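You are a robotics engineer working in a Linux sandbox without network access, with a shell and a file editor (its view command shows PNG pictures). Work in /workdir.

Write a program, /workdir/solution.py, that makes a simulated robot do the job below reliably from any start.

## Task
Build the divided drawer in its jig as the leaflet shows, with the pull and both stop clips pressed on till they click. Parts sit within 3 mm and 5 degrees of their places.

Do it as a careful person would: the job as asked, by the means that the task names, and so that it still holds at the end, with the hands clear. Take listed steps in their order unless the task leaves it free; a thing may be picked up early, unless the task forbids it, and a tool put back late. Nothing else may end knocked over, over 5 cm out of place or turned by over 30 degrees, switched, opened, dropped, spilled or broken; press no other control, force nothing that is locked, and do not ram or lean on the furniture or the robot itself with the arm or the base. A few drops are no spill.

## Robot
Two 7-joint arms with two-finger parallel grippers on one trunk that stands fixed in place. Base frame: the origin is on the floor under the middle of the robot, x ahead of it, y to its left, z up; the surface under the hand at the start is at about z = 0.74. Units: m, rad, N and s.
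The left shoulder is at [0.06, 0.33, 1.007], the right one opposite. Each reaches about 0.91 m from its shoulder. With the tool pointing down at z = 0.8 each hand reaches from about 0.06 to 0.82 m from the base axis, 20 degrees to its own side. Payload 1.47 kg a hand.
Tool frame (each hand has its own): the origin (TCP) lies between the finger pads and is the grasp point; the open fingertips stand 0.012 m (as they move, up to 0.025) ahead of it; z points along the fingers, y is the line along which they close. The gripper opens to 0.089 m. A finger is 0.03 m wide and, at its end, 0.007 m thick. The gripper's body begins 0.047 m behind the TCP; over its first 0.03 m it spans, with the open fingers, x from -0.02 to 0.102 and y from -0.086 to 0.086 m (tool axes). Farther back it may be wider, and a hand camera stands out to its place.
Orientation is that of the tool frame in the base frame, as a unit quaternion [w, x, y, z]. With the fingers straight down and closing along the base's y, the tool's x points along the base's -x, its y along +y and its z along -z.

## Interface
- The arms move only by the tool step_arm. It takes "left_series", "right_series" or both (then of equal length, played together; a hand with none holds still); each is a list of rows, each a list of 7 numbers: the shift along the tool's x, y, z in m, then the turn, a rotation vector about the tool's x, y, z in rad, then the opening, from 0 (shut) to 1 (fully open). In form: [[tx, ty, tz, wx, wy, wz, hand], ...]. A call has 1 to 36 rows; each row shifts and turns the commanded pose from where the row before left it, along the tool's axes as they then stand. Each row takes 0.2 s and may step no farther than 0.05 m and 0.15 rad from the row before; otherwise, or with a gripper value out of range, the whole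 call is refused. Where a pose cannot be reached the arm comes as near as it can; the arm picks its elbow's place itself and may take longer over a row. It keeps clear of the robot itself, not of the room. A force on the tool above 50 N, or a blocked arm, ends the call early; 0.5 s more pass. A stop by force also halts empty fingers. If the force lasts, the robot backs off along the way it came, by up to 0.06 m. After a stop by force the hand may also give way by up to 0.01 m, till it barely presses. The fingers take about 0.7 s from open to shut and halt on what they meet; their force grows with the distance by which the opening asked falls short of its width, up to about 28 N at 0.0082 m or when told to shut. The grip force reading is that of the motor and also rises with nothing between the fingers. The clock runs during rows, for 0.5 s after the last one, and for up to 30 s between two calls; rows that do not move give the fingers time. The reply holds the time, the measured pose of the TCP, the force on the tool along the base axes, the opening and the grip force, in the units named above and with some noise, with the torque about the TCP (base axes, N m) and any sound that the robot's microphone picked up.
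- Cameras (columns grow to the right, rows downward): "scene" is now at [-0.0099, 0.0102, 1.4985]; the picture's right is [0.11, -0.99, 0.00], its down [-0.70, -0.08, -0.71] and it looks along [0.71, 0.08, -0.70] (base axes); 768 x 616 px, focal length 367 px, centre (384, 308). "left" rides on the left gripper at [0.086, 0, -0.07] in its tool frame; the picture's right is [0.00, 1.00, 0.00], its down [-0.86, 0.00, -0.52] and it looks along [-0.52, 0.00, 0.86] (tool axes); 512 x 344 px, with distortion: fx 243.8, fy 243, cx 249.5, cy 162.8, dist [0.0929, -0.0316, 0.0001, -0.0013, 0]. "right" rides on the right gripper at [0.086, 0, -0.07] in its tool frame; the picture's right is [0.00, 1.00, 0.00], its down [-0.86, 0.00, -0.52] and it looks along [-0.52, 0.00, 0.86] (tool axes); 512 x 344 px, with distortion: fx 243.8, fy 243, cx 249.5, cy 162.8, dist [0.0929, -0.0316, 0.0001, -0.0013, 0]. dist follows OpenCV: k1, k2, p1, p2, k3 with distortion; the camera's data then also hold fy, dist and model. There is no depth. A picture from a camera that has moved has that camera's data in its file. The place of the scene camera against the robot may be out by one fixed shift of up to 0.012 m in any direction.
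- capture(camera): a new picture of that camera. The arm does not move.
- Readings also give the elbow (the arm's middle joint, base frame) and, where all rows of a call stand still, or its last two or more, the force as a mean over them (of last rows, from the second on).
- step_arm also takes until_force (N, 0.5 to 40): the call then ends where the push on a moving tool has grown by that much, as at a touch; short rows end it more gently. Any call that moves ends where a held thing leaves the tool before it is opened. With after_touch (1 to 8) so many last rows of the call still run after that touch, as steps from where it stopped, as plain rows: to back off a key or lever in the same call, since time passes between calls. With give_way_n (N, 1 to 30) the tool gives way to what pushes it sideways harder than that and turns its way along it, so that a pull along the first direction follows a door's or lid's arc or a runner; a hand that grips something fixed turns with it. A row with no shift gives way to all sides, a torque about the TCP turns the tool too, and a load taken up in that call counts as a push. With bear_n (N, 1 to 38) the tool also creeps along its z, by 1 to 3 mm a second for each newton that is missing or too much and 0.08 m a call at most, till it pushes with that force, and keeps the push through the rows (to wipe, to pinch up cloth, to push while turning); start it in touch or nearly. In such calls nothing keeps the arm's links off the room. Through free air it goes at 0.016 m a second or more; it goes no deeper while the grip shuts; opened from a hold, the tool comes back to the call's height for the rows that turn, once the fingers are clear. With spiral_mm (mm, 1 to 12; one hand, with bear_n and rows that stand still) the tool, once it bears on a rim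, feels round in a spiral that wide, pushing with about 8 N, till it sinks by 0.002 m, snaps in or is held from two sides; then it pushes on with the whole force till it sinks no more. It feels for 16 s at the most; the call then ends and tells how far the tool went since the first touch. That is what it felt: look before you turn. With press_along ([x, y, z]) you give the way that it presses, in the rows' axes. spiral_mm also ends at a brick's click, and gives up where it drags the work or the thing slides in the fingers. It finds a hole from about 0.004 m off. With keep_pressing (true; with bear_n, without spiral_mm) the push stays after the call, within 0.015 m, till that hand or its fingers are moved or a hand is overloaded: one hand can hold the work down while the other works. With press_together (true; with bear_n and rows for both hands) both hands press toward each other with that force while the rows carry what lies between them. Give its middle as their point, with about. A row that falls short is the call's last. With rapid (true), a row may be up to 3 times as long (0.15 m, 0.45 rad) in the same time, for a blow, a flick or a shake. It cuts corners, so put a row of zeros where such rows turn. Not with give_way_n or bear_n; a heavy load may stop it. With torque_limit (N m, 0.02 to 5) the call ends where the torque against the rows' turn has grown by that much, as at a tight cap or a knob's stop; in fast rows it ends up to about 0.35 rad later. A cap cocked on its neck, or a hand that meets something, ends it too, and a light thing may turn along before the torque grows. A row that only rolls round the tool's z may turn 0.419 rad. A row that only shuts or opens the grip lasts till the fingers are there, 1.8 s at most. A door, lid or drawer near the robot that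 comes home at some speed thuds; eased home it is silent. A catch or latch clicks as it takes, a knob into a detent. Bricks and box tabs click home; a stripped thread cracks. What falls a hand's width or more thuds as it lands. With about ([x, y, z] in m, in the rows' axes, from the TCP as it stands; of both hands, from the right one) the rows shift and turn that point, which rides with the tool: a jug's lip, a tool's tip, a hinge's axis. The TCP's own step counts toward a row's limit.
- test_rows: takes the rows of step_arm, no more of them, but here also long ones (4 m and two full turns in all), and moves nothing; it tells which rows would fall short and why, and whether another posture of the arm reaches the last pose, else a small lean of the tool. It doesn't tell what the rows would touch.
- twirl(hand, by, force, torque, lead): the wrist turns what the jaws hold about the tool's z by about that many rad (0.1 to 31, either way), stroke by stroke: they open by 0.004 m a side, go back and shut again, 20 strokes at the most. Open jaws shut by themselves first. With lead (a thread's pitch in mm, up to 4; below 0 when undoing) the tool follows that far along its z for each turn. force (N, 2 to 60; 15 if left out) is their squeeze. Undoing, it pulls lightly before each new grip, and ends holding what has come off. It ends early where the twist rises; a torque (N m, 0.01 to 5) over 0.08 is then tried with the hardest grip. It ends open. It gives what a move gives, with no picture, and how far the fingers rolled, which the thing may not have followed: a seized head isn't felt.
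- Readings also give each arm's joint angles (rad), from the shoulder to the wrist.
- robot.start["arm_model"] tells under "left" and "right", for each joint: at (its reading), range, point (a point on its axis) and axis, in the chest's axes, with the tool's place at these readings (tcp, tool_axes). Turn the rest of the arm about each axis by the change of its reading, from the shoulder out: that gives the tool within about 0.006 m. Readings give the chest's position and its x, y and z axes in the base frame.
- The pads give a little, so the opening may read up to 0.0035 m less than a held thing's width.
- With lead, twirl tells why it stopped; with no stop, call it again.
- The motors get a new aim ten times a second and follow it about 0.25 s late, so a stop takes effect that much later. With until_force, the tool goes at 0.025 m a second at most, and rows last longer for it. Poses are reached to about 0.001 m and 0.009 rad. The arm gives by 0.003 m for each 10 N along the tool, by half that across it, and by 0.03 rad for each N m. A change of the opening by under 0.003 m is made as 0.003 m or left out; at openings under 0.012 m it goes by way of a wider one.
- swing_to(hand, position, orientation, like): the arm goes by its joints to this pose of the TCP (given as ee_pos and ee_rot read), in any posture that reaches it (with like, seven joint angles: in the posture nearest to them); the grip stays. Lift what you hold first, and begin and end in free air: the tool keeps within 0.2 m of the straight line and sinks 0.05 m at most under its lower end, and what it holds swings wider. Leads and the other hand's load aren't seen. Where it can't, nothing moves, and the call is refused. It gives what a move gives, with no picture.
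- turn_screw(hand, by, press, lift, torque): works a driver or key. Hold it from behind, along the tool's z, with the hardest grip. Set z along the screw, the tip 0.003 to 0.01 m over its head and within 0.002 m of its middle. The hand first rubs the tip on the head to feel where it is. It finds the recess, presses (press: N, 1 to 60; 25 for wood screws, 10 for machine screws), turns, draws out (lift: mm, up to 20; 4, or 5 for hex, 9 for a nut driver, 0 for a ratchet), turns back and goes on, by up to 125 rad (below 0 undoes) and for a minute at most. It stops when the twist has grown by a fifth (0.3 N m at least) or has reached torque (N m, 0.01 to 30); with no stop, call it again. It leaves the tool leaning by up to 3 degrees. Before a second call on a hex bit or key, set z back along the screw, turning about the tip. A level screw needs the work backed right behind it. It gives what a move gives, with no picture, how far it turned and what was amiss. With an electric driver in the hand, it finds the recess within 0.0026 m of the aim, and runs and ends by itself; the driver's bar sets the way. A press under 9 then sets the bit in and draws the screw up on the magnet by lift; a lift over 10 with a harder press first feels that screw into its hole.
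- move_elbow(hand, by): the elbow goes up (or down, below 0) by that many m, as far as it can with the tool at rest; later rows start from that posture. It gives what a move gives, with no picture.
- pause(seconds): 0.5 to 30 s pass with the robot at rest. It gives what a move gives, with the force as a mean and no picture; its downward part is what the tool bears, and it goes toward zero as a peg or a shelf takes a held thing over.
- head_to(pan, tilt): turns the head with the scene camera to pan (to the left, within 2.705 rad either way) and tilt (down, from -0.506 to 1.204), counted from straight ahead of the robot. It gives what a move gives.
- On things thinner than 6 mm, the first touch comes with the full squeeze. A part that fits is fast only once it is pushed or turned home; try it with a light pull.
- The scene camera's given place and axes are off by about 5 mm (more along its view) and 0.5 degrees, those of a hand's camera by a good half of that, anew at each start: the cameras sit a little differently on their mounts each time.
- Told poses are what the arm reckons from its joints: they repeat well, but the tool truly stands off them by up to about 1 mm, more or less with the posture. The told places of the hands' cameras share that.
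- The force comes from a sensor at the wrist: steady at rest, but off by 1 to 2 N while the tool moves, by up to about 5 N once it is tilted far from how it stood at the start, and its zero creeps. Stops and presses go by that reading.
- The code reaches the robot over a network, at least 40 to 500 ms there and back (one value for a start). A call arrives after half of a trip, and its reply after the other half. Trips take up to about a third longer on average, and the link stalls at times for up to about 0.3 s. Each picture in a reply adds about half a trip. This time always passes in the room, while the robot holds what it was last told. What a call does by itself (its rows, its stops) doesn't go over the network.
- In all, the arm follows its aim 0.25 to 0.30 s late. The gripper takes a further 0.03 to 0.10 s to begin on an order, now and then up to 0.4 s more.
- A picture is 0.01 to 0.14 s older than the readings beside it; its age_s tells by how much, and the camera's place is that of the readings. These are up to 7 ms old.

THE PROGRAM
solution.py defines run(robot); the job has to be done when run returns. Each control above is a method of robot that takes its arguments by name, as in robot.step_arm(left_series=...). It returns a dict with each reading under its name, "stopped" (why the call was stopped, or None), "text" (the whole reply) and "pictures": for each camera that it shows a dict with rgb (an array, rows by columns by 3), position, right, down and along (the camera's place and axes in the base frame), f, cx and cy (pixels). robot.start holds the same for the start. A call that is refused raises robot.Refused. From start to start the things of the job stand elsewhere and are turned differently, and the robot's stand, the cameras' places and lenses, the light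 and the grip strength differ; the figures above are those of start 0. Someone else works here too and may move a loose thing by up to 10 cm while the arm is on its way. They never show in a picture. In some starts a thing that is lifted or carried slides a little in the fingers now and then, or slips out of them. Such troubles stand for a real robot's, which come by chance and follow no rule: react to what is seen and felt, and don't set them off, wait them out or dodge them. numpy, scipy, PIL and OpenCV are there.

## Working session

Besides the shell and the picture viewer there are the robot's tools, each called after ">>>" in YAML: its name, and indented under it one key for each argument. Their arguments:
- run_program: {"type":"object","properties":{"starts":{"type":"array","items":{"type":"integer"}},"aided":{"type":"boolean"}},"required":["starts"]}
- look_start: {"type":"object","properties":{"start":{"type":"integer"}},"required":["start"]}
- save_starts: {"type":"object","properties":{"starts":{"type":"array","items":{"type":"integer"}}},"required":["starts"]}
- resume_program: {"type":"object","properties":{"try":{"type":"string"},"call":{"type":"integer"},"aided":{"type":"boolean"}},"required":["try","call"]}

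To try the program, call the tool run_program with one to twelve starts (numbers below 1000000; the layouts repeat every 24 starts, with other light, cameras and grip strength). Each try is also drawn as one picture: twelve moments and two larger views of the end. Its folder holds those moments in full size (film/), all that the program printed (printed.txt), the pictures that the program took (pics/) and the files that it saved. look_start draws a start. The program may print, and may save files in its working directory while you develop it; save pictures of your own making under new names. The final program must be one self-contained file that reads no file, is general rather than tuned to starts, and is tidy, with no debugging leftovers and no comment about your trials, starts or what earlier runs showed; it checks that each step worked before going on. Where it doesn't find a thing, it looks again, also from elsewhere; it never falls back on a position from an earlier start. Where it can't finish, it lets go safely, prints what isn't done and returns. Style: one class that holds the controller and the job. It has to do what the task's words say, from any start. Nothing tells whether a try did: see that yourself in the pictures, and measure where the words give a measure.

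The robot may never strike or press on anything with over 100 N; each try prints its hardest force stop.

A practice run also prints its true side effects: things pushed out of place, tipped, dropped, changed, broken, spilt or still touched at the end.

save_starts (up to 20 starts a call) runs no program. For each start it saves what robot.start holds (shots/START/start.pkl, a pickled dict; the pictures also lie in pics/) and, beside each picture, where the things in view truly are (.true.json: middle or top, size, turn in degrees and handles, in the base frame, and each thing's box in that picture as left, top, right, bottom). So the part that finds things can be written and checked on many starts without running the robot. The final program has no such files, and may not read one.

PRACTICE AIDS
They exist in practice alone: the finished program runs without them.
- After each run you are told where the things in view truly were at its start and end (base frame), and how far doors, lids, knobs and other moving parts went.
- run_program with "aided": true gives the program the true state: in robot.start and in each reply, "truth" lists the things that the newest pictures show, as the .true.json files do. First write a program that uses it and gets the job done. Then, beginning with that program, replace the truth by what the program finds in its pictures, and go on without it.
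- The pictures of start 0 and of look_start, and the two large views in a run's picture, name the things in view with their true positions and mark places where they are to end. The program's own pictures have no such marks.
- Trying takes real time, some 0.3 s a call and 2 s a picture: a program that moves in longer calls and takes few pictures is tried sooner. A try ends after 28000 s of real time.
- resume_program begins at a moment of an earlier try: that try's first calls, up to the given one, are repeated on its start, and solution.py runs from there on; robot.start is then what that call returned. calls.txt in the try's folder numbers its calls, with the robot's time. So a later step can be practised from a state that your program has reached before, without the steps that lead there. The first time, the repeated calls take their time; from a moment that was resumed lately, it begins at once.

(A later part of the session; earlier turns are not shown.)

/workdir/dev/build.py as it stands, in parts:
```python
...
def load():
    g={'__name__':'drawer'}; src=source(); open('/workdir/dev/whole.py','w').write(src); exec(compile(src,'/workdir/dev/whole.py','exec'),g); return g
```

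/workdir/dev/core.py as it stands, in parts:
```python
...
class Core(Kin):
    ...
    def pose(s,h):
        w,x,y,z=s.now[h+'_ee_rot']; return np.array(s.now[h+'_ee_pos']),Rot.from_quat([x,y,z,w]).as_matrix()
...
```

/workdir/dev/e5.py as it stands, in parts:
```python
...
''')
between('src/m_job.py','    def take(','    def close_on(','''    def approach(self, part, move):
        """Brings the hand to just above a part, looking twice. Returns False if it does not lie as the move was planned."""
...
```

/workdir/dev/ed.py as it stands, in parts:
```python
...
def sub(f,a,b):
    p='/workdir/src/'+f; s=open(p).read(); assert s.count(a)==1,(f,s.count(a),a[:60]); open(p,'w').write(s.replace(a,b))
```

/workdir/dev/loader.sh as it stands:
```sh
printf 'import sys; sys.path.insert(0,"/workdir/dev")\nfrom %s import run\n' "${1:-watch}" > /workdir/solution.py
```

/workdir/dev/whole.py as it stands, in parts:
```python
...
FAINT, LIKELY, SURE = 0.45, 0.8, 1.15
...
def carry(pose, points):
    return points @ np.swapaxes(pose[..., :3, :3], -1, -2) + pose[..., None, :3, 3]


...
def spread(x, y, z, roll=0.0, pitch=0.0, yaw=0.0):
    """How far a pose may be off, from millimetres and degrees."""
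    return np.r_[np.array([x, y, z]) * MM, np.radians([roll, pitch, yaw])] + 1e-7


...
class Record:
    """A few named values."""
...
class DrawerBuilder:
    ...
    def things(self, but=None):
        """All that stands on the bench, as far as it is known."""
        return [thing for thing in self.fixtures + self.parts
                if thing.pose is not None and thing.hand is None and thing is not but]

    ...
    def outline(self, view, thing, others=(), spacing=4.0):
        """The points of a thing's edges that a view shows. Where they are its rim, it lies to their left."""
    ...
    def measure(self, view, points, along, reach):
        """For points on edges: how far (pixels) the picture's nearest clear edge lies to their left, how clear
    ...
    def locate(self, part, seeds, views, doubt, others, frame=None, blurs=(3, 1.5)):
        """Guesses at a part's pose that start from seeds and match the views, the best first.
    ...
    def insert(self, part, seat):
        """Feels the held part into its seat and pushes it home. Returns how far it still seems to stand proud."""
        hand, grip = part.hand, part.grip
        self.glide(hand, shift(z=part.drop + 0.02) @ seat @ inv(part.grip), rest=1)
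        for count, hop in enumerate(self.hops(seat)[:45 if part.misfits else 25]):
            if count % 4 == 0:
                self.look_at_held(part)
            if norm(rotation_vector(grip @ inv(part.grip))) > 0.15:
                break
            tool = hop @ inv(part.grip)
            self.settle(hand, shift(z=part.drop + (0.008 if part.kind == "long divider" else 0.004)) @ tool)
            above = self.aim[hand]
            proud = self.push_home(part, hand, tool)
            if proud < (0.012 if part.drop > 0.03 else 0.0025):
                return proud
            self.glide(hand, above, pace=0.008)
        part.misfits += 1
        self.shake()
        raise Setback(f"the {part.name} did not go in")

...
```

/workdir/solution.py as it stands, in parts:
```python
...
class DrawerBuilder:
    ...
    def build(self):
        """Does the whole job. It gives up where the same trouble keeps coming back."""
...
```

```bash
cd /workdir && cat src/i_find.py
```

```text
    # ------------------------------------------------------------------ finding parts

    def glance(self):
        """A picture of the whole bench, with both arms out of the way."""
        for hand in HANDS:
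            self.park(hand)
        return self.noted(self.see("scene"))

    def noted(self, view):
        """A view together with where all things are now known to be."""
        view.things = [Record(kind=thing.kind, pose=thing.pose) for thing in self.things()]
        return view

    def inspect(self, target, distance, count, hands=HANDS):
        """Pictures of a point from several sides, taken by the hand that has most choice."""
        things = self.things() + [Record(kind="bench", pose=shift(z=BENCH + 0.05))]
        spots = {hand: self.viewpoints(hand, target, distance, count, things) for hand in hands}
        hand = max(hands, key=lambda hand: len(spots[hand]) - norm(self.arms[hand].shoulder - target))
        views = []
        for spot in spots[hand]:
            with suppress(Setback):
                self.travel(hand, spot.tool, spot.joints, FULL_OPENING)
                views.append(self.see(hand))
        return views

    def rim_distance(self, places):
        return self.bare[self.bare_tree.query(places[..., :2])[1], 2]

    def is_on_bench(self, place):
        return self.rim_distance(place) > 0.0105

    @staticmethod
    def looks_like(part, view):
        """The pixels that have a part's colour. The pull mirrors the room, so it is only a bit duller than the bench."""
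        if part.kind != "pull":
            return view.tints[part.colour] > 0.5
        tones = np.dstack([3 * (view.tones[..., 1] - view.tones[..., 0]), view.tones[..., 2]])
        cooler, brighter = (tone - cv2.medianBlur(np.uint8(np.clip(100 * tone + 128.5, 0, 255)), 61) / 100 + 1.28
                            for tone in tones.transpose(2, 0, 1))
        return (brighter < -0.11) & (cooler > 0.04) | (cooler > 0.33)

    def leads(self, part, views, heights=(0,)):
        """Places over the bench at which the views show something like a loose part, the likeliest first."""
        shape, found = self.shapes[part.kind], []
        alike = [thing for thing in self.things()
                 if part.kind == "pull" or thing.kind == "leaflet" or getattr(thing, "colour", None) == part.colour]
        usual = 0.4 * (np.prod(shape.size) / shape.size).sum()
        for view in views:
            for patch, height in itertools.product(self.patches(view, self.looks_like(part, view), shape.middle[2], alike), heights):
                place = self.cast(view, self.project(view, patch.place[None])[0], patch.place[2] + height)[0]
                if self.is_on_bench(place):
                    found.append(Record(view=view, place=place, fit=min(patch.area / usual, usual / patch.area)))
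        for lead in found:
            near = [(other.view, other.fit / (1 + (norm(other.place - lead.place) / 0.02) ** 2)) for other in found]
            lead.merit = lead.fit - lead.place[2] + BENCH + sum(
                max([0] + [fit for seen_in, fit in near if seen_in is view]) for view in views)
        chosen = []
        for lead in sorted(found, key=lambda lead: -lead.merit):
            if lead.merit > 0.3 and all(norm(lead.place - other) > 0.03 for other in chosen):
                chosen.append(lead.place)
        return chosen

    def unexplained(self, view, colour):
        """A view without the edges of the known things, and without the colour of those that have the same."""
        things, edges = self.things(), np.zeros(view.free.shape, np.uint8)
        tint = view.tints[colour].copy()
        for thing in (thing for thing in things if thing.kind not in ("bench", "trunk")):
            for pixel in self.project(view, self.outline(view, thing, things, 2).points)[0]:
                cv2.circle(edges, np.round(pixel).astype(int).tolist(), 2, 1, -1)
            if thing.kind == "leaflet" or getattr(thing, "colour", None) == colour:
                tint[cv2.dilate(self.cover(view, thing.pose, self.shapes[thing.kind].cells), np.ones((3, 3))) > 0] = 0
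        self.cues(view, colour, 3)
        return Record(**{**vars(view), "tints": {colour: tint}, "maps": {"edges": view.maps["edges"] * (1 - edges[..., None])}})

    def lowered(self, kind, pose, things):
        """The pose at which a part that comes down from above first touches something."""
        pose = shift(z=BENCH + 0.09 - carry(pose, self.shapes[kind].skin)[:, 2].min()) @ pose
        for _ in range(12):
            pose = shift(z=-self.clearance(kind, pose, things)) @ pose
        return pose

    def oddness(self, guess, things):
        """How unlikely it is that a part lies so: in mid air, or sunk into other things."""
        points = carry(guess.pose, self.box_skin(self.shapes[guess.kind].cells, 0.005))
        return (30 * max(self.gaps(points, things).min() - 0.003, 0)
                + 2 * np.mean(self.gaps(points + [0, 0, 0.003], things, MM) == 0))

    def tumbled(self, part, place):
        """Poses in which a part may have come to rest near a place. A falling panel keeps its heading, more or less."""
        shape, things, poses = self.shapes[part.kind], self.things(), []
        for _ in range(700 if part.kind in PANELS else 300):
            x, y, yaw, pitch, roll = self.chance.normal(size=5)
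            if part.kind in PANELS:
                roll = 90 * self.chance.integers(-2, 2) + 30 * roll * self.chance.integers(2)
                yaw = heading(part.seen) + self.chance.choice([15 * yaw, *self.chance.uniform(-90, 90, 2)])
                spin = turn("z", yaw) @ turn("y", 8 * pitch * self.chance.integers(2)) @ turn("x", roll)
                pose = shift(*place + 0.03 * np.array([x, y, 0])) @ spin @ shift(*-shape.middle)
                poses.append(self.lowered(part.kind, pose, things))
            else:
                spin = twist(Rotation.random(random_state=self.chance).as_rotvec())
                poses.append(shift(*place) @ spin @ shift(*-shape.middle))
        return poses

    def identify(self, part, place, views):
        """The best guess at the pose of a part near a place: as it stood, as it belongs, flat on the bench, or anyhow."""
        things, shape = self.things(), self.shapes[part.kind]
        if part.kind not in PANELS:
            leads = self.leads(part, views, (0, 0.02, 0.04, 0.06))
            place = next((lead for lead in leads if norm(lead - place) < (0.02 if part.kind == "pull" else 0.1)), place)
        known = [pose for pose in (part.stood, self.jig.pose @ part.place) if pose is not None]
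        flat = [self.resting(part.kind, place, yaw, *rest) for rest in RESTS[part.kind] for yaw in range(0, 360, 20)
                if part.kind not in PANELS and (min(rest) >= 0 or part.kind == "pull")]
        guesses = [self.locate(part, seeds, views, spread(8, 8, 0, 0, 0, 10), things, blurs=(6, 3, 1.5))[0]
                   for seeds in (known, flat) if seeds]
        for guess in guesses:
            guess.score += 0.15 - self.oddness(guess, things)
        fresh = [self.unexplained(view, part.colour) for view in views]
        free = self.locate(part, self.tumbled(part, place), fresh, spread(15, 15, 15, 20, 20, 20), things, blurs=(8, 5, 3, 1.5))
        flips = [np.eye(4)] + [shift(*shape.middle) @ turn(axis, 180) @ shift(*-shape.middle) for axis in "xyz"]
        for rough in guesses + free[:3]:
            seeds = [rough.pose @ flip for flip in flips] + [self.lowered(part.kind, rough.pose, things)]
            for guess in self.locate(part, seeds, views, spread(3, 3, 3, 4, 4, 4), things):
                guess.score -= self.oddness(guess, things)
                guesses.append(guess)

        def likelihood(guess):
            if part.kind in PANELS:
                return guess.score + 0.03 * guess.pose[:3, 0] @ part.seen[:3, 0]
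            return guess.score + 0.15 * (part.kind == "pull" and tilt(guess.pose) < 10)

        best = max(guesses, key=likelihood)
        best.pose = self.laid(part, best.pose)
        if part.kind == "pull" and tilt(best.pose) < 45:
            best.pose = self.turn_pull(best.pose, views)
        return best

    def laid(self, part, pose):
        """A pose itself or, if it is nearly one of those at which the part lies on the bench, just that one."""
        for rest in RESTS[part.kind][part.kind in PANELS:]:
            up = pose[:3, :3] @ self.resting(part.kind, (0, 0), 0, *rest)[2, :3]
            centre = shift(*self.middle(part, pose))
            level = centre @ twist(np.cross(up, [0, 0, 1])) @ inv(centre) @ pose
            height = carry(level, self.shapes[part.kind].skin)[:, 2].min() - BENCH
            sunk = carry(pose, self.shapes[part.kind].skin)[:, 2].min() < BENCH - 0.002
            if up[2] > (0.98 if sunk else 0.997) and -0.007 < height < 0.003:
                return shift(z=-height) @ level
        return pose

    def turn_pull(self, pose, views):
        """The pull's pose or its reverse: only two seams in its top tell the lip from the channel."""
        lines = np.zeros(2)
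        for view, side, seam in itertools.product(views, (0, 1), PULL_SEAMS):
            grid = np.stack(np.meshgrid(np.arange(-20, 21.0), seam + np.array([-1.4, 0, 1.4]), 14), -1)[:, :, 0]
            pixels = self.project(view, carry(pose @ turn("z", 180 * side), grid * MM))[0]
            near, on, far = np.log(cv2.remap(view.image.mean(2), np.float32(pixels), None, cv2.INTER_CUBIC).clip(9))
            lines[side] += (np.abs(on - (near + far) / 2) * self.pick(view.free, pixels).all(0)).sum()
        return pose @ turn("z", 180 * np.argmax(lines))

    def changes(self, part, view):
        """Places near where a part was last seen at which the head sees something new, the likeliest first."""
        before, shape = self.overview, self.shapes[part.kind]
        changed = norm(cv2.GaussianBlur(view.tones - before.tones, (0, 0), 1) * [2, 2, 1], axis=2) > 0.1
        for these, those in ((before.things, self.things()), (self.things(), before.things)):
            for thing in (thing for thing in these if all(thing.pose is not other.pose for other in those)):
                changed &= cv2.dilate(self.cover(view, thing.pose, self.shapes[thing.kind].cells), np.ones((11, 11))) == 0
        usual = 0.5 * (np.prod(shape.size) / shape.size).sum()
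        merits = [(min(patch.area / usual, 1) - norm((patch.place - self.middle(part, part.seen))[:2]) / 0.5, patch.place)
                  for patch in self.patches(view, changed, 0.025) if 0.3 < patch.area / usual < 12 and self.is_on_bench(patch.place)]
        return [place for merit, place in sorted(merits, key=lambda pair: -pair[0]) if merit > 0]

    def likely_places(self, part, view, views):
        """Where to look for a part first: at what is new or has its colour, and where it was last seen."""
        last = self.middle(part, part.seen) * [1, 1, 0] + [0, 0, BENCH + 0.02]
        news = self.changes(part, view)[:2]
        leads = [] if part.kind in PANELS else self.leads(part, [view, *views])[:2]
        return (news + leads if part.kind == "pull" else leads + news) + [last]

    def other_places(self, part):
        """Where to look for a part next: around where it was last seen or, for a small one, all over the bench."""
        last = self.middle(part, part.seen) * [1, 1, 0] + [0, 0, BENCH + 0.02]
        if part.kind in PANELS:
            yield from last + np.array([(0, 0.08, 0), (0, -0.08, 0), (0.1, 0, 0), (-0.1, 0, 0)])
            return
        sweep = [self.jig.pose[:3, 3] + [x, y, 0] for x in (-0.1, 0.15) for y in np.arange(-0.6, 0.61, 0.2)]
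        for target in sorted(sweep, key=lambda target: norm(target - last)):
            yield from self.leads(part, self.inspect(target, 0.3, 2), (0, 0.03, 0.06))[:1]

    def examine(self, part, place):
        views = self.inspect(place, 0.28 if part.kind in PANELS else 0.2, 3)
        return self.identify(part, place, views) if views else Record(score=0)

    def find(self, part, view, views=()):
        """Searches for a part till close pictures show how it lies. A doubtful find gets a second look."""
        tried, guesses = [], []
        for places, enough in ((self.likely_places(part, view, views), SURE), (self.other_places(part), LIKELY)):
            for place in places:
                if all(norm((place - other)[:2]) > 0.03 for other in tried):
                    tried.append(place)
                    guesses.append(self.examine(part, place))
                    if FAINT + 0.2 < guesses[-1].score < SURE:
                        guesses.append(self.examine(part, self.middle(guesses[-1])))
                    if max(guess.score for guess in guesses) > enough:
                        break
            best = max(guesses, key=lambda guess: guess.score)
            if best.score > LIKELY:
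                part.pose, part.shaken = best.pose, False
                return
        raise Setback(f"the {part.name} is nowhere to be seen")

    def question(self, part, view):
        """Seeks a part that does not look right. A panel that shows up nowhere else is still where it was."""
        done = part.done
        self.forget(part)
        try:
            self.find(part, view)
        except Setback:
            if part.kind not in PANELS:
                raise
            part.pose, part.done = part.seen, done

    def forget(self, part):
        part.seen, part.stood, part.pose, part.done = part.pose, part.pose, None, False

    def shake(self):
        """Notes that something fell or went wrong, so that no panel can be trusted to stand as it did."""
        for part in self.parts:
            part.shaken = part.kind in PANELS and part.pose is not None

    def remeasure(self, part):
        """Looks closely at a panel that may have been knocked along its length."""
        views, part.shaken = self.inspect(self.middle(part), 0.28, 3), False
        guess = self.locate(part, [part.pose], views, spread(12, 2, 0, 0, 0, 2), self.things(but=part))[0]
        if guess.score < FAINT + 0.2:
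            self.forget(part)
            raise Setback(f"the {part.name} is not where it was")
        part.pose = guess.pose

    def has_moved(self, part, view):
        """Whether a part that the head saw well last time is no longer seen so at the same place."""
        before = self.overview
        if all(thing.pose is not part.pose for thing in before.things):
            return False
        outline = self.outline(view, part, before.things + self.things(), 2)
        now, then = (self.likeness([Record(**{**vars(outline), "view": picture, "missing": 0})], part.colour,
                                   np.eye(4)[None], 1.5)[0] for picture in (view, before))
        return len(outline.points) > 12 and then > 0.4 and now < 0.6 * then

    def review(self):
        """Looks over the bench. Parts that were lost from the hand, or are no longer where they were, are sought."""
        view = self.glance()
        for part in sorted(self.parts, key=lambda part: (part.pose is not None, -self.shapes[part.kind].size[0])):
            if part.pose is None:
                self.find(part, view)
            elif self.has_moved(part, view):
                self.question(part, view)
        self.overview = self.noted(view)

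    def look_at(self, part, views):
        """Corrects the pose of a part that is about to be taken. It counts as lost if the newest view does not show it."""
        things = self.things(but=part)
        if len(views) == 1:
            upright = tilt(part.pose) < 0.01
            doubt = spread(4, 4, 0, 0, 0, 3) if upright else spread(4, 4, 0.5, 0.5, 0.5, 3)
            part.pose = self.locate(part, [part.pose], views, doubt, things, blurs=(5, 3, 1.5))[0].pose
        outlines = [self.outline(view, part, things, 2) for view in views]
        frame = shift(*self.middle(part))
        part.pose = self.align(outlines, frame, spread(1, 1, 0, 0, 0, 1), (2, 1.5), MM)[0] @ part.pose
        if self.likeness([self.outline(views[-1], part, things, 2)], part.colour, np.eye(4)[None], 2)[0] < FAINT:
            self.forget(part)
            raise Setback(f"the {part.name} is not where it was")

    def note_held(self, part):
        """Notes where exactly a part's edges show when it has just been taken."""
        view = self.see(part.hand)
        pose = view.tool @ part.grip
        outline = self.locate(part, [pose], [view], spread(1, 1, 1, 0, 0, 0), ())[0].outlines[0]
        misses, clarity, gains = self.measure(view, outline.points, outline.along, 2)
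        points = outline.points + gains * (misses / (gains ** 2).sum(1))[:, None]
        clear = clarity > 0.2
        part.edges = Record(points=carry(inv(pose), points[clear]), along=outline.along[clear] @ pose[:3, :3])

    def look_at_held(self, part):
        """Takes account of a slide in the fingers: the part may have slipped down and swivelled a little."""
        view = self.see(part.hand)
        pose = view.tool @ part.grip
        frame = shift(*view.tool[:3, 3]) @ turn("z", heading(view.tool @ turn("z", 90)) - 90)
        steps = np.array([(0, 0, -down * MM, 0, np.radians(swivel), 0)
                          for down in np.arange(0, 20, 0.5) for swivel in np.arange(-5, 5.1, 0.5)])
        motions = nudges(frame, steps)
        points, along = carry(pose, part.edges.points), part.edges.along @ pose[:3, :3].T
        scores = np.array([np.mean(clarity * np.exp(-misses ** 2)) for misses, clarity, _ in (
            self.measure(view, carry(motion, points), along, 2) for motion in motions)])
        scores -= 0.06 * steps.any(1) + 0.3 * np.abs(steps[:, 4])
        part.grip = inv(view.tool) @ motions[np.argmax(scores)] @ pose

    def misplacement(self, part, pose):
        """How far a pose is from the part's place, as a share of what is allowed."""
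        places = [self.jig.pose @ part.place @ turn("z", flip) for flip in ((0, 180) if part.kind in SYMMETRIC else (0,))]
        return min(max(norm(self.middle(part, pose) - self.middle(part, place)) / 0.003,
                       np.degrees(norm(rotation_vector(pose @ inv(place)))) / 5) for place in places)

    def register(self, view):
        """Corrects a close view's place by what is known to stand in the jig."""
        things = self.things()
        outlines = [self.outline(view, thing, things, 3) for thing in things
                    if thing.kind in ("jig", "felt") or thing.kind in PANELS and thing.done]
        view.pose = inv(self.align(outlines, self.jig.pose, spread(2, 2, 1, 0, 0, 0.3))[0]) @ view.pose
        return view

    def is_seated(self, part, views):
        """Whether the views show a part in its place. Only a bin has room to sit aside, which a close view shows."""
        doubt = spread(2, 2, 2, 2, 2, 2) if len(views) > 1 else spread(2, 2, 0, 0, 0, 1)
        guess = self.locate(part, [self.jig.pose @ part.place], views, doubt, self.things(but=part))[0]
        limit = 1 if part.kind == "bin" and len(views) == 1 else 1.6
        return guess.score > FAINT and self.misplacement(part, guess.pose) < limit
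```

```bash
cd /workdir && cat dev/ed.py && cat dev/lg.py && python3 - <<'E'
import sys; sys.path.insert(0,'dev')
from ed import *
sub('i_find','''        outline = self.locate(part, [pose], [view], spread(1, 1, 1, 0, 0, 0), ())[0].outlines[0]
        misses, clarity, gains = self.measure(view, outline.points, outline.along, 2)
        points = outline.points + gains * (misses / (gains ** 2).sum(1))[:, None]
        clear = clarity > 0.2
        part.edges = Record(points=carry(inv(pose), points[clear]), along=outline.along[clear] @ pose[:3, :3])
''','''        outline, part.edges = self.locate(part, [pose], [view], spread(1, 1, 1, 0, 0, 0), ())[0].outlines[0], None
        if len(outline.points):
            misses, clarity, gains = self.measure(view, outline.points, outline.along, 2)
            points, clear = outline.points + gains * (misses / (gains ** 2).sum(1))[:, None], clarity > 0.2
            if clear.sum() > 5:
                part.edges = Record(points=carry(inv(pose), points[clear]), along=outline.along[clear] @ pose[:3, :3])
''')
sub('m_job','''            if count % 4 == 0:
''','''            if count % 4 == 0 and part.edges:
''')
sub('i_find','''        guess = self.locate(part, [part.pose], views, spread(12, 2, 0, 0, 0, 2), self.things(but=part))[0]
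        if guess.score < FAINT + 0.2:''','''        guess = views and self.locate(part, [part.pose], views, spread(12, 2, 0, 0, 0, 2), self.things(but=part))[0]
        if not guess or guess.score < FAINT + 0.2:''')
E
git -C /workdir status 2>/dev/null | head -1; grep -n "def sub" -A8 dev/ed.py
```

```text
def edit(p,*pairs):
    p='/workdir/'+p; s=open(p).read()
    for a,b in pairs:
        assert a in s,(p,a); s=s.replace(a,b)
    open(p,'w').write(s)
def between(p,a,b,new):
    p='/workdir/'+p; s=open(p).read(); i=s.index(a); j=s.index(b,i) if b else len(s); open(p,'w').write(s[:i]+new+s[j:])
def sub(f,a,b):
    p='/workdir/src/'+f; s=open(p).read(); assert s.count(a)==1,(f,s.count(a),a[:60]); open(p,'w').write(s.replace(a,b))
import sys,re
import numpy as np
out=[]
def nums(s): return np.array([float(x) for x in re.findall(r'-?\d+\.?\d*(?:e[-+]?\d+)?',s)])
last=0; ref=0
for l in open(sys.argv[1]):
    l=re.sub(r' +',' ',l.strip().replace('array','').replace('np.float64','')).replace('[ ','[').replace(' ]',']').replace('. ',' ').replace('.]',']')
    m=re.match(r'(\d+) ',l)
    if m: last=m.group(1)
    e=re.search(r'truth-est (\[.*?\])',l); e=nums(e.group(1)) if e else None
    sc=re.search(r'score (-?[\d.]+)',l); sc=float(sc.group(1)) if sc else None
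    k=l.split(' ')[0]
    if k=='MOVE': out.append('\n#%s %s'%(last,l[5:]))
    elif k=='CALIB' and float(l.split()[2])<.8: out.append(l)
    elif k=='LEAFLET' and 'None' in l: out.append(l)
    elif k=='SURVEY': out.append('\n'+l)
    elif k=='S' and (e is None or abs(e).max()>2): out.append('\n'+l)
    elif k=='IDENT':
        m2=re.search(r'pics \[(\d+).* at (\[.*?\]) yaw (\S+) tilt (\S+)',l); tt=re.search(r'tilt (\d+) cpu',l)
        good=e is not None and abs(e).max()<2.6 and tt and abs(float(m2.group(4))-float(tt.group(1)))<4
        if not good or sc<1: out.append('| ID? %s p%s s%.2f %s y%.0f t%.0f err %s t%s'%(l[6:l.index(' from')],m2.group(1),sc,m2.group(2),float(m2.group(3)),float(m2.group(4)),e if e is None else e.round(),tt and tt.group(1)))
        elif any('#' in o for o in out): out.append('| id p%s %s y%.0f t%.0f'%(m2.group(1),m2.group(2),float(m2.group(3)),float(m2.group(4))))
    elif k=='REMEASURE': out.append('rm' if e is not None and abs(e).max()<2.1 and sc>.85 else '| '+re.sub(r' at .*\|','',l))
    elif k=='LOOK' and (sc<.9 or e is None or abs(e).max()>2.6): out.append('| LOOK s%.2f err %s'%(sc,e))
    elif k=='HELD':
        s=nums(re.search(r'slide (\[.*?\] \[.*?\])',l).group(1))
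        if abs(s).max()>.5 or (e is not None and abs(e).max()>3.2): out.append('| HELD '+l[l.index('slide'):l.index(' at ')]+' err '+str(e)+l[l.rindex(' tilt'):])
        else: out.append('.')
    elif k=='SEATED':
        mis=float(re.search(r'mis ([\d.]+)',l).group(1))
        out.append('ok' if sc>.8 and mis<.9 and e is not None and abs(e).max()<2.1 else '| '+re.sub(r' at .*\|','',l))
    elif k=='FORGET': out.append('F:'+l.split()[-1] if l.split()[-1] not in('put_down','advance','seat','look_at') else '') if 'review' not in l else out.append('| '+l)
    elif k=='SETBACK' and 'slipped' in l and 'NOTE' in out[-1]: pass
    elif k in('SETBACK','FAIL','FORGET','BUILT','NOTE') or 'Error' in l: out.append('| '+l)
    elif 'REFUSED' in l: out.append('R')
    elif m and re.search(r'stopped|force on the tool|blocked|left the',l): out.append('| #%s %s'%(last,l[l.find('stopped'):][:70]))
t=re.sub(r' +',' ',' '.join(out)).replace('NOTE ','').replace('SETBACK the','SB').split('\n')
a,b=(int(x) for x in sys.argv[2:4]) if len(sys.argv)>2 else (0,10**6)
print('\n'.join(x[:700] for x in t if not x.startswith('#') and a==0 or x.startswith('#') and a<=int(x[1:].split()[0])<=b))
8:def sub(f,a,b):
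9-    p='/workdir/src/'+f; s=open(p).read(); assert s.count(a)==1,(f,s.count(a),a[:60]); open(p,'w').write(s.replace(a,b))Traceback (most recent call last):
  File "<stdin>", line 3, in <module>
  File "/workdir/dev/ed.py", line 9, in sub
    p='/workdir/src/'+f; s=open(p).read(); assert s.count(a)==1,(f,s.count(a),a[:60]); open(p,'w').write(s.replace(a,b))
                           ~~~~^^^
FileNotFoundError: [Errno 2] No such file or directory: '/workdir/src/i_find'
```

```bash
cd /workdir && python3 - <<'E'
import sys; sys.path.insert(0,'dev')
from ed import *
sub('i_find.py','''        outline = self.locate(part, [pose], [view], spread(1, 1, 1, 0, 0, 0), ())[0].outlines[0]
        misses, clarity, gains = self.measure(view, outline.points, outline.along, 2)
        points = outline.points + gains * (misses / (gains ** 2).sum(1))[:, None]
        clear = clarity > 0.2
        part.edges = Record(points=carry(inv(pose), points[clear]), along=outline.along[clear] @ pose[:3, :3])
''','''        outline, part.edges = self.locate(part, [pose], [view], spread(1, 1, 1, 0, 0, 0), ())[0].outlines[0], None
        if len(outline.points):
            misses, clarity, gains = self.measure(view, outline.points, outline.along, 2)
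            points, clear = outline.points + gains * (misses / (gains ** 2).sum(1))[:, None], clarity > 0.2
            if clear.sum() > 5:
                part.edges = Record(points=carry(inv(pose), points[clear]), along=outline.along[clear] @ pose[:3, :3])
''')
sub('m_job.py','''            if count % 4 == 0:
''','''            if count % 4 == 0 and part.edges:
''')
sub('i_find.py','''        guess = self.locate(part, [part.pose], views, spread(12, 2, 0, 0, 0, 2), self.things(but=part))[0]
        if guess.score < FAINT + 0.2:''','''        guess = views and self.locate(part, [part.pose], views, spread(12, 2, 0, 0, 0, 2), self.things(but=part))[0]
        if not guess or guess.score < FAINT + 0.2:''')
E
python3 - <<'E'
import sys; sys.path.insert(0,'/workdir/dev')
import build; build.load(); print('ok')
E
cp -r src src_023; cp solution.py dev/fallback_020.py; sh dev/loader.sh watch; cat solution.py; free -g; nproc
```

```text
ok
import sys; sys.path.insert(0,"/workdir/dev")
from watch import run
               total        used        free      shared  buff/cache   available
Mem:               3           0           3           0           0           3
Swap:              0           0           0
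2
```

>>> run_program:
  starts: [201,204,206,207,208,209]
  aided: true

```text
start 201: the program ran to its end; ended at 1499 s after 733 calls; force stops 0; side effects: none; picture: runs/023_start201/film.png
truly, at the start (base frame, m): drawer front middle [0.7, 0.345, 0.778], turned 0.0 degrees; drawer back middle [0.7, 0.295, 0.778], turned 0.0 degrees; drawer side middle [0.71, -0.338, 0.774], turned 0.0 degrees; short divider middle [0.705, 0.152, 0.765], turned 0.0 degrees; long divider middle [0.7, 0.245, 0.765], turned 0.0 degrees; drawer side middle [0.71, -0.385, 0.774], turned 0.0 degrees; short divider middle [0.705, -0.292, 0.765], turned 0.0 degrees; long divider middle [0.7, 0.198, 0.765], turned 0.0 degrees; drawer bin middle [0.893, -0.326, 0.762], turned 84.0 degrees; drawer bin middle [0.55, -0.373, 0.762], turned 175.0 degrees; drawer bin middle [0.908, -0.484, 0.762], turned -143.0 degrees; stop clip middle [0.845, -0.572, 0.75], turned -106.0 degrees; stop clip middle [0.683, -0.253, 0.75], turned 79.0 degrees; edge pull middle [0.55, -0.56, 0.747], turned -161.0 degrees; drawer bottom middle [0.71, -0.07, 0.747], turned -90.0 degrees
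truly, at the end (base frame, m): drawer front middle [0.613, -0.07, 0.781], turned -90.0 degrees; drawer back middle [0.807, -0.07, 0.781], turned -90.0 degrees; drawer side middle [0.711, 0.064, 0.784], turned 0.0 degrees; short divider middle [0.71, -0.027, 0.775], turned 0.0 degrees; long divider middle [0.741, -0.07, 0.775], turned -90.0 degrees; drawer side middle [0.711, -0.204, 0.784], turned -180.0 degrees; short divider middle [0.71, -0.115, 0.775], turned 0.0 degrees; long divider middle [0.679, -0.071, 0.775], turned -90.0 degrees; drawer bin middle [0.774, 0.018, 0.776], turned 90.0 degrees; drawer bin middle [0.774, -0.069, 0.776], turned -90.0 degrees; drawer bin middle [0.773, -0.158, 0.776], turned -90.0 degrees; stop clip middle [0.845, -0.572, 0.75], turned -106.0 degrees; stop clip middle [0.658, -0.044, 0.768], turned -168.0 degrees; edge pull middle [0.603, -0.07, 0.808], turned -90.0 degrees
gave up no hand gets at the left clip

start 204: the program ran to its end; ended at 2793 s after 1534 calls; force stops 0; side effects: dw stop2 on the floor; picture: runs/023_start204/film.png
truly, at the start (base frame, m): drawer front middle [0.65, 0.395, 0.778], turned 0.0 degrees; drawer back middle [0.65, 0.345, 0.778], turned 0.0 degrees; drawer side middle [0.66, -0.288, 0.774], turned 0.0 degrees; short divider middle [0.655, 0.202, 0.765], turned 0.0 degrees; long divider middle [0.65, 0.295, 0.765], turned 0.0 degrees; drawer side middle [0.66, -0.335, 0.774], turned 0.0 degrees; short divider middle [0.655, -0.242, 0.765], turned 0.0 degrees; long divider middle [0.65, 0.248, 0.765], turned 0.0 degrees; drawer bin middle [0.844, -0.454, 0.762], turned -154.0 degrees; drawer bin middle [0.565, -0.567, 0.762], turned 56.0 degrees; drawer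 bin middle [0.56, -0.408, 0.762], turned -139.0 degrees; stop clip middle [0.515, -0.187, 0.75], turned -14.0 degrees; stop clip middle [0.455, -0.287, 0.75], turned 0.0 degrees; edge pull middle [0.474, -0.458, 0.747], turned -89.0 degrees
truly, at the end (base frame, m): drawer front middle [0.563, -0.02, 0.781], turned -90.0 degrees; drawer back middle [0.757, -0.021, 0.781], turned -90.0 degrees; drawer side middle [0.66, 0.114, 0.784], turned 0.0 degrees; short divider middle [0.661, 0.024, 0.775], turned 0.0 degrees; long divider middle [0.692, -0.021, 0.775], turned -90.0 degrees; drawer side middle [0.66, -0.154, 0.784], turned 180.0 degrees; short divider middle [0.661, -0.064, 0.775], turned 0.0 degrees; long divider middle [0.63, -0.02, 0.775], turned -90.0 degrees; drawer bin middle [0.724, 0.067, 0.776], turned -90.0 degrees; drawer bin middle [0.724, -0.02, 0.776], turned 90.0 degrees; drawer bin middle [0.724, -0.108, 0.776], turned -90.0 degrees; stop clip middle [0.757, 0.069, 0.815], turned 90.0 degrees; stop clip middle [0.417, -1.914, 0.01], turned 148.0 degrees; edge pull middle [0.553, -0.02, 0.808], turned -90.0 degrees
gave up the right clip is nowhere to be seen

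start 206: the program ran to its end; ended at 2170 s after 970 calls; force stops 0; side effects: none; picture: runs/023_start206/film.png
truly, at the start (base frame, m): drawer front middle [0.45, 0.445, 0.778], turned 0.0 degrees; drawer back middle [0.45, 0.395, 0.778], turned 0.0 degrees; drawer side middle [0.46, -0.238, 0.774], turned 0.0 degrees; short divider middle [0.455, 0.252, 0.765], turned 0.0 degrees; long divider middle [0.45, 0.345, 0.765], turned 0.0 degrees; drawer side middle [0.46, -0.285, 0.774], turned 0.0 degrees; short divider middle [0.455, -0.192, 0.765], turned 0.0 degrees; long divider middle [0.45, 0.298, 0.765], turned 0.0 degrees; drawer bin middle [0.623, -0.181, 0.762], turned 106.0 degrees; drawer bin middle [0.669, -0.323, 0.762], turned -68.0 degrees; drawer bin middle [0.536, -0.468, 0.762], turned -35.0 degrees; stop clip middle [0.311, -0.206, 0.75], turned 160.0 degrees; stop clip middle [0.391, -0.41, 0.75], turned -85.0 degrees; edge pull middle [0.273, -0.373, 0.747], turned -129.0 degrees; drawer bottom middle [0.46, 0.03, 0.747], turned -90.0 degrees; drawer leaflet middle [0.721, 0.09, 0.873], turned -91.0 degrees
truly, at the end (base frame, m): drawer front middle [0.363, 0.03, 0.781], turned -90.0 degrees; drawer back middle [0.557, 0.03, 0.781], turned -90.0 degrees; drawer side middle [0.46, 0.164, 0.784], turned 0.0 degrees; short divider middle [0.46, 0.073, 0.775], turned 0.0 degrees; long divider middle [0.491, 0.029, 0.775], turned -90.0 degrees; drawer side middle [0.46, -0.104, 0.784], turned -180.0 degrees; short divider middle [0.46, -0.015, 0.775], turned 0.0 degrees; long divider middle [0.429, 0.029, 0.775], turned -90.0 degrees; drawer bin middle [0.521, 0.118, 0.776], turned 90.0 degrees; drawer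 bin middle [0.523, 0.031, 0.776], turned -90.0 degrees; drawer bin middle [0.522, -0.057, 0.776], turned 90.0 degrees; stop clip middle [0.557, 0.12, 0.815], turned -90.0 degrees; stop clip middle [0.557, -0.06, 0.815], turned -90.0 degrees; edge pull middle [0.353, 0.03, 0.808], turned -90.0 degrees
built

start 207: the program ran to its end; ended at 1444 s after 770 calls; force stops 0; side effects: none; picture: runs/023_start207/film.png
truly, at the start (base frame, m): drawer front middle [0.7, 0.495, 0.778], turned 0.0 degrees; drawer back middle [0.7, 0.445, 0.778], turned 0.0 degrees; drawer side middle [0.71, -0.188, 0.774], turned 0.0 degrees; short divider middle [0.705, 0.302, 0.765], turned 0.0 degrees; long divider middle [0.7, 0.395, 0.765], turned 0.0 degrees; drawer side middle [0.71, -0.235, 0.774], turned 0.0 degrees; short divider middle [0.705, -0.142, 0.765], turned 0.0 degrees; long divider middle [0.701, 0.348, 0.765], turned 0.0 degrees; drawer bin middle [0.632, -0.4, 0.762], turned -86.0 degrees; drawer bin middle [0.842, -0.297, 0.762], turned 179.0 degrees; drawer bin middle [0.751, -0.465, 0.762], turned 120.0 degrees; stop clip middle [0.54, 0.016, 0.75], turned -110.0 degrees; stop clip middle [0.51, -0.101, 0.75], turned -157.0 degrees; edge pull middle [0.866, -0.399, 0.747], turned 23.0 degrees; drawer bottom middle [0.71, 0.08, 0.747], turned -90.0 degrees
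truly, at the end (base frame, m): drawer front middle [0.613, 0.08, 0.781], turned -90.0 degrees; drawer back middle [0.807, 0.08, 0.781], turned -90.0 degrees; drawer side middle [0.71, 0.214, 0.784], turned 0.0 degrees; short divider middle [0.71, 0.124, 0.775], turned 0.0 degrees; long divider middle [0.68, 0.08, 0.775], turned -90.0 degrees; drawer side middle [0.71, -0.054, 0.784], turned -180.0 degrees; short divider middle [0.71, 0.036, 0.775], turned 0.0 degrees; long divider middle [0.741, 0.081, 0.775], turned -90.0 degrees; drawer bin middle [0.774, 0.168, 0.776], turned -90.0 degrees; drawer bin middle [0.774, 0.08, 0.776], turned -90.0 degrees; drawer bin middle [0.774, -0.007, 0.776], turned 90.0 degrees; stop clip middle [0.807, 0.17, 0.815], turned 90.0 degrees; stop clip middle [0.807, -0.01, 0.815], turned 90.0 degrees; edge pull middle [0.604, 0.08, 0.808], turned -90.0 degrees
built

start 208: the program ran to its end; ended at 3708 s after 1787 calls; force stops 0; side effects: none; picture: runs/023_start208/film.png
truly, at the start (base frame, m): drawer front middle [0.65, 0.495, 0.778], turned 0.0 degrees; drawer back middle [0.65, 0.445, 0.778], turned 0.0 degrees; drawer side middle [0.66, -0.188, 0.774], turned 0.0 degrees; short divider middle [0.655, 0.302, 0.765], turned 0.0 degrees; long divider middle [0.643, 0.395, 0.765], turned 1.0 degrees; drawer side middle [0.66, -0.235, 0.774], turned 0.0 degrees; short divider middle [0.655, -0.142, 0.765], turned 0.0 degrees; long divider middle [0.65, 0.348, 0.765], turned 0.0 degrees; drawer bin middle [0.889, -0.293, 0.762], turned 85.0 degrees; drawer bin middle [0.79, -0.435, 0.762], turned 98.0 degrees; drawer bin middle [0.814, -0.227, 0.762], turned -82.0 degrees; stop clip middle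 [0.477, -0.033, 0.75], turned 160.0 degrees; stop clip middle [0.544, -0.419, 0.75], turned 121.0 degrees; edge pull middle [0.559, -0.353, 0.747], turned 75.0 degrees; drawer bottom middle [0.66, 0.08, 0.747], turned -90.0 degrees
truly, at the end (base frame, m): drawer front middle [0.563, 0.08, 0.781], turned -90.0 degrees; drawer back middle [0.757, 0.08, 0.781], turned -90.0 degrees; drawer side middle [0.66, 0.214, 0.784], turned 0.0 degrees; short divider middle [0.66, 0.124, 0.775], turned 0.0 degrees; long divider middle [0.629, 0.079, 0.775], turned -90.0 degrees; drawer side middle [0.66, -0.054, 0.784], turned -180.0 degrees; short divider middle [0.66, 0.036, 0.775], turned 0.0 degrees; long divider middle [0.691, 0.08, 0.775], turned -90.0 degrees; drawer bin middle [0.722, 0.168, 0.776], turned 90.0 degrees; drawer bin middle [0.723, 0.08, 0.776], turned 90.0 degrees; drawer bin middle [0.723, -0.007, 0.776], turned -90.0 degrees; stop clip middle [0.757, 0.17, 0.815], turned 90.0 degrees; stop clip middle [0.757, -0.01, 0.815], turned -90.0 degrees; edge pull middle [0.553, 0.08, 0.808], turned -90.0 degrees
built

start 209: the program ran to its end; ended at 2533 s after 1119 calls; force stops 0; side effects: none; picture: runs/023_start209/film.png
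truly, at the start (base frame, m): drawer front middle [0.65, 0.295, 0.778], turned 0.0 degrees; drawer back middle [0.65, 0.245, 0.778], turned 0.0 degrees; drawer side middle [0.66, -0.388, 0.774], turned 0.0 degrees; short divider middle [0.655, 0.102, 0.765], turned 0.0 degrees; long divider middle [0.65, 0.195, 0.765], turned 0.0 degrees; drawer side middle [0.66, -0.435, 0.774], turned 0.0 degrees; short divider middle [0.655, -0.342, 0.765], turned 0.0 degrees; long divider middle [0.65, 0.148, 0.765], turned 0.0 degrees; drawer bin middle [0.838, -0.35, 0.762], turned -68.0 degrees; drawer bin middle [0.702, -0.551, 0.762], turned 138.0 degrees; drawer bin middle [0.847, -0.491, 0.762], turned -57.0 degrees; stop clip middle [0.485, -0.322, 0.75], turned 32.0 degrees; stop clip middle [0.517, -0.256, 0.75], turned -170.0 degrees; edge pull middle [0.575, -0.492, 0.747], turned -13.0 degrees; drawer bottom middle [0.66, -0.12, 0.747], turned -90.0 degrees
truly, at the end (base frame, m): drawer front middle [0.563, -0.12, 0.781], turned -90.0 degrees; drawer back middle [0.757, -0.12, 0.781], turned -90.0 degrees; drawer side middle [0.66, 0.014, 0.784], turned 0.0 degrees; short divider middle [0.66, -0.075, 0.775], turned 0.0 degrees; long divider middle [0.691, -0.119, 0.775], turned -90.0 degrees; drawer side middle [0.66, -0.254, 0.784], turned 180.0 degrees; short divider middle [0.66, -0.163, 0.775], turned 0.0 degrees; long divider middle [0.629, -0.119, 0.775], turned -90.0 degrees; drawer bin middle [0.723, -0.031, 0.776], turned -90.0 degrees; drawer bin middle [0.723, -0.119, 0.776], turned 90.0 degrees; drawer bin middle [0.723, -0.206, 0.776], turned -90.0 degrees; stop clip middle [0.757, -0.21, 0.815], turned 90.0 degrees; stop clip middle [0.757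, -0.03, 0.815], turned 90.0 degrees; edge pull middle [0.553, -0.12, 0.808], turned -90.0 degrees
built
```

```bash
cd /workdir && for s in 201 204; do echo "== $s"; python3 dev/lg.py runs/023_start$s/log.txt; done
```

```text
== 201

SURVEY jig [709.4 -69.7 740] -0.1 t269 
S right clip at [847 -573 750] yaw 74.2 tilt 119.0 | truth-est [-2.2 0.5 -0.3] yaw -106.0 tilt 119 
#119 back L40o13s18 . ok 
#152 front L0 . | HELD slide [0 -0 0.5] [-0 -1.5 -0] err [0.4 0.5 1.1] tilt 1 ok F:question | id p47 [682 -252 750] y78 t119 
#211 left side R20 . ok 
#239 right side R0 . ok 
#271 right short divider R0 . ok 
#298 left short divider L10 . ok 
#328 far long divider L30o-87 . ok 
#357 near long divider L20 | HELD slide [-2.2 -0 6.1] [-0 1 0] err [-0.1 -1.7 3.4] tilt 0 | SEATED near long divider score 1.62 mis 0.33 truth-est [1.1 -2.4 0.3] yaw -90.0 tilt 0 t754 
#387 green bin R40 . | SEATED green bin score 2.86 mis 0.64 truth-est [2.2 0.1 0.3] yaw 90.0 tilt 0 t820 
#418 yellow bin R20 . | SEATED yellow bin score 1.85 mis 0.55 truth-est [2.4 0.8 0.3] yaw -90.0 tilt 0 t873 
#447 blue bin R55skew>55w50@-120,-241 
#469 blue bin R10 . ok 
#497 pull R0 | LOOK s0.89 err [ 0.5 -0.2 -0. ] . ok 
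#535 left clip R10>10w14@-123,219 tilt119>119>119 | SB left clip slipped out of the fingers | ID? left clip p116 s0.22 [809 22 815] y89 t0 err [ 36. -594. -65.] t119 | ID? left clip p119 s0.19 [594 107 775] y85 t158 err [ 251. -679. -25.] t119 | id p126 [658 -44 766] y12 t179 ok ok ok | SEATED right side score 0.68 mis 0.22 truth-est [1.8 -0.3 -0.2] yaw -180.0 tilt 0 t1210 ok ok ok ok | SEATED green bin score 2.68 mis 0.94 truth-est [2.2 0.1 0.3] yaw 90.0 tilt 0 t1210 | SEATED yellow bin score 2.92 mis 0.78 truth-est [2.4 0.8 0.3] yaw -90.0 tilt 0 t1210 | SEATED blue bin score 2.97 mis 0.95 truth-est [1.5 -0.5 0.3] yaw -90.0 tilt 0 t1210 ok | SETBACK no hand gets at the left clip | id p134 [
== 204

SURVEY jig [660.2 -20.3 740] -0.1 t272 
#110 back L45o32 | LOOK s1.02 err [0.5 3.8 0. ] | LOOK s1.09 err [0.7 3.8 0. ] | HELD slide [-12.4 -0.1 12.3] [-0 0.5 0] err [ 1.6 4.7 -7.1] tilt 2 | HELD slide [-5.2 -0 5.4] [-0 3 0] err [ 0.9 8.3 -3.1] tilt 4 | HELD slide [-13 0.2 14.6] [-0 -4 0] err [-0.6 1.7 21.6] tilt 3 | SEATED back score 0.80 mis 1.46 truth-est [-1.2 5.5 8] yaw -90.0 tilt 3 t396 
#182 front L0 | HELD slide [0 -0 12.5] [-0 -0.5 -0] err [ 0.7 1.8 -0.6] tilt 1 . | HELD slide [-0 -0 0.5] [-0 3.5 0] err [0.4 5.4 0.1] tilt 1 | HELD slide [-0 -0 -0] [-0 -3.5 -0] err [-0. 1.6 -1.3] tilt 2 ok 
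#279 left side R20 . | HELD slide [0 0 -0] [-0 0 0] err [3.3 0.1 1.9] tilt 25 | HELD slide [-0 0 0] [-0 0 -0] err [3.8 0.1 1.9] tilt 25 | HELD slide [-0 0 0] [0 -0 -0] err [ 3.3 -0. 1.5] tilt 25 | HELD slide [0 -0 0] [0 -0 -0] err [ 3.5 -0.4 1.4] tilt 25 | HELD slide [0 -0 0] [-0 -0 0] err [3.7 0.6 2. ] tilt 25 | HELD slide [0 -0 0] [-0 0 -0] err [4.5 0.3 1.8] tilt 26 | SB left side did not go in F:put_aside | id p62 [488 102 770] y61 t0 | FAIL NOT SEATED back score 1.48 mis 2.98 at [757 -20 781] yaw 89.9 tilt 0.0 | truth-est [-0.2 5.5 8] yaw -90.0 tilt 3 t956 F:question | id p70 [757 -16 789] y90 t3 ok 
#506 back R48o-32 . ok 
#545 left side L0 . . ok rm 
#606 right side R0 . ok rm 
#644 right short divider R0 . ok rm 
#681 left short divider L0 . ok rm 
#717 far long divider L10 | LOOK s1.59 err [-1.9 2.8 0. ] | LOOK s1.60 err [-1.9 3. 0. ] . ok rm 
#766 near long divider L0 | LOOK s1.56 err [-1.4 2.7 0. ] | HELD slide [0 -0 3] [-0 -2 -0] err [ 0.4 1.2 -1.1] tilt 0 ok 
#794 green bin R30>30w50@-122,-232 
#818 green bin L10 | LOOK s2.44 err [ 1.8 2.9 -0. ] 
#825 green bin L20 | LOOK s2.51 err [ 1.8 2.9 -0. ] | LOOK s1.97 err [ 2. 2.8 -0. ] . ok 
#856 yellow bin R10 . ok 
#884 blue bin R0 | HELD slide [0 0 5] [0 -0 -0] err [1.4 0.4 0.3] tilt 1 ok 
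#912 pull R30 . ok 
#956 left clip R59>-35w24@-137,230 tilt119>25>0 | id p163 [529 205 754] y-120 t0 
#989 left clip L10 . ok 
#1029 right clip R59>-40w24@-132,-239 tilt119>20>0 | #1046 stopped in row 8 (right hand): the held thing left the tool; the comma | SB right clip slipped out of the fingers | ID? right clip p175 s0.15 [456 -288 750] y-0 t119 err [301. 357. 65.] t0 | SB right clip is nowhere to be seen | ID? right clip p207 s0.15 [456 -288 750] y-0 t119 err [301. 357. 65.] t0 | SB right clip is nowhere to be seen | ID? right clip p239 s0.15 [456 -288 750] y-0 t119 err [301. 357. 65.] t0 | SB right clip is nowhere to be seen | ID? right clip p271 s0.15 [456 -288 750] y-0 t119 err [301. 357. 65.] t0 | SB right clip is nowhere to be seen | ID? right clip p303 s0.15 [456 -288 750] y-0 t119 err [301. 357. 65.] t0 
```

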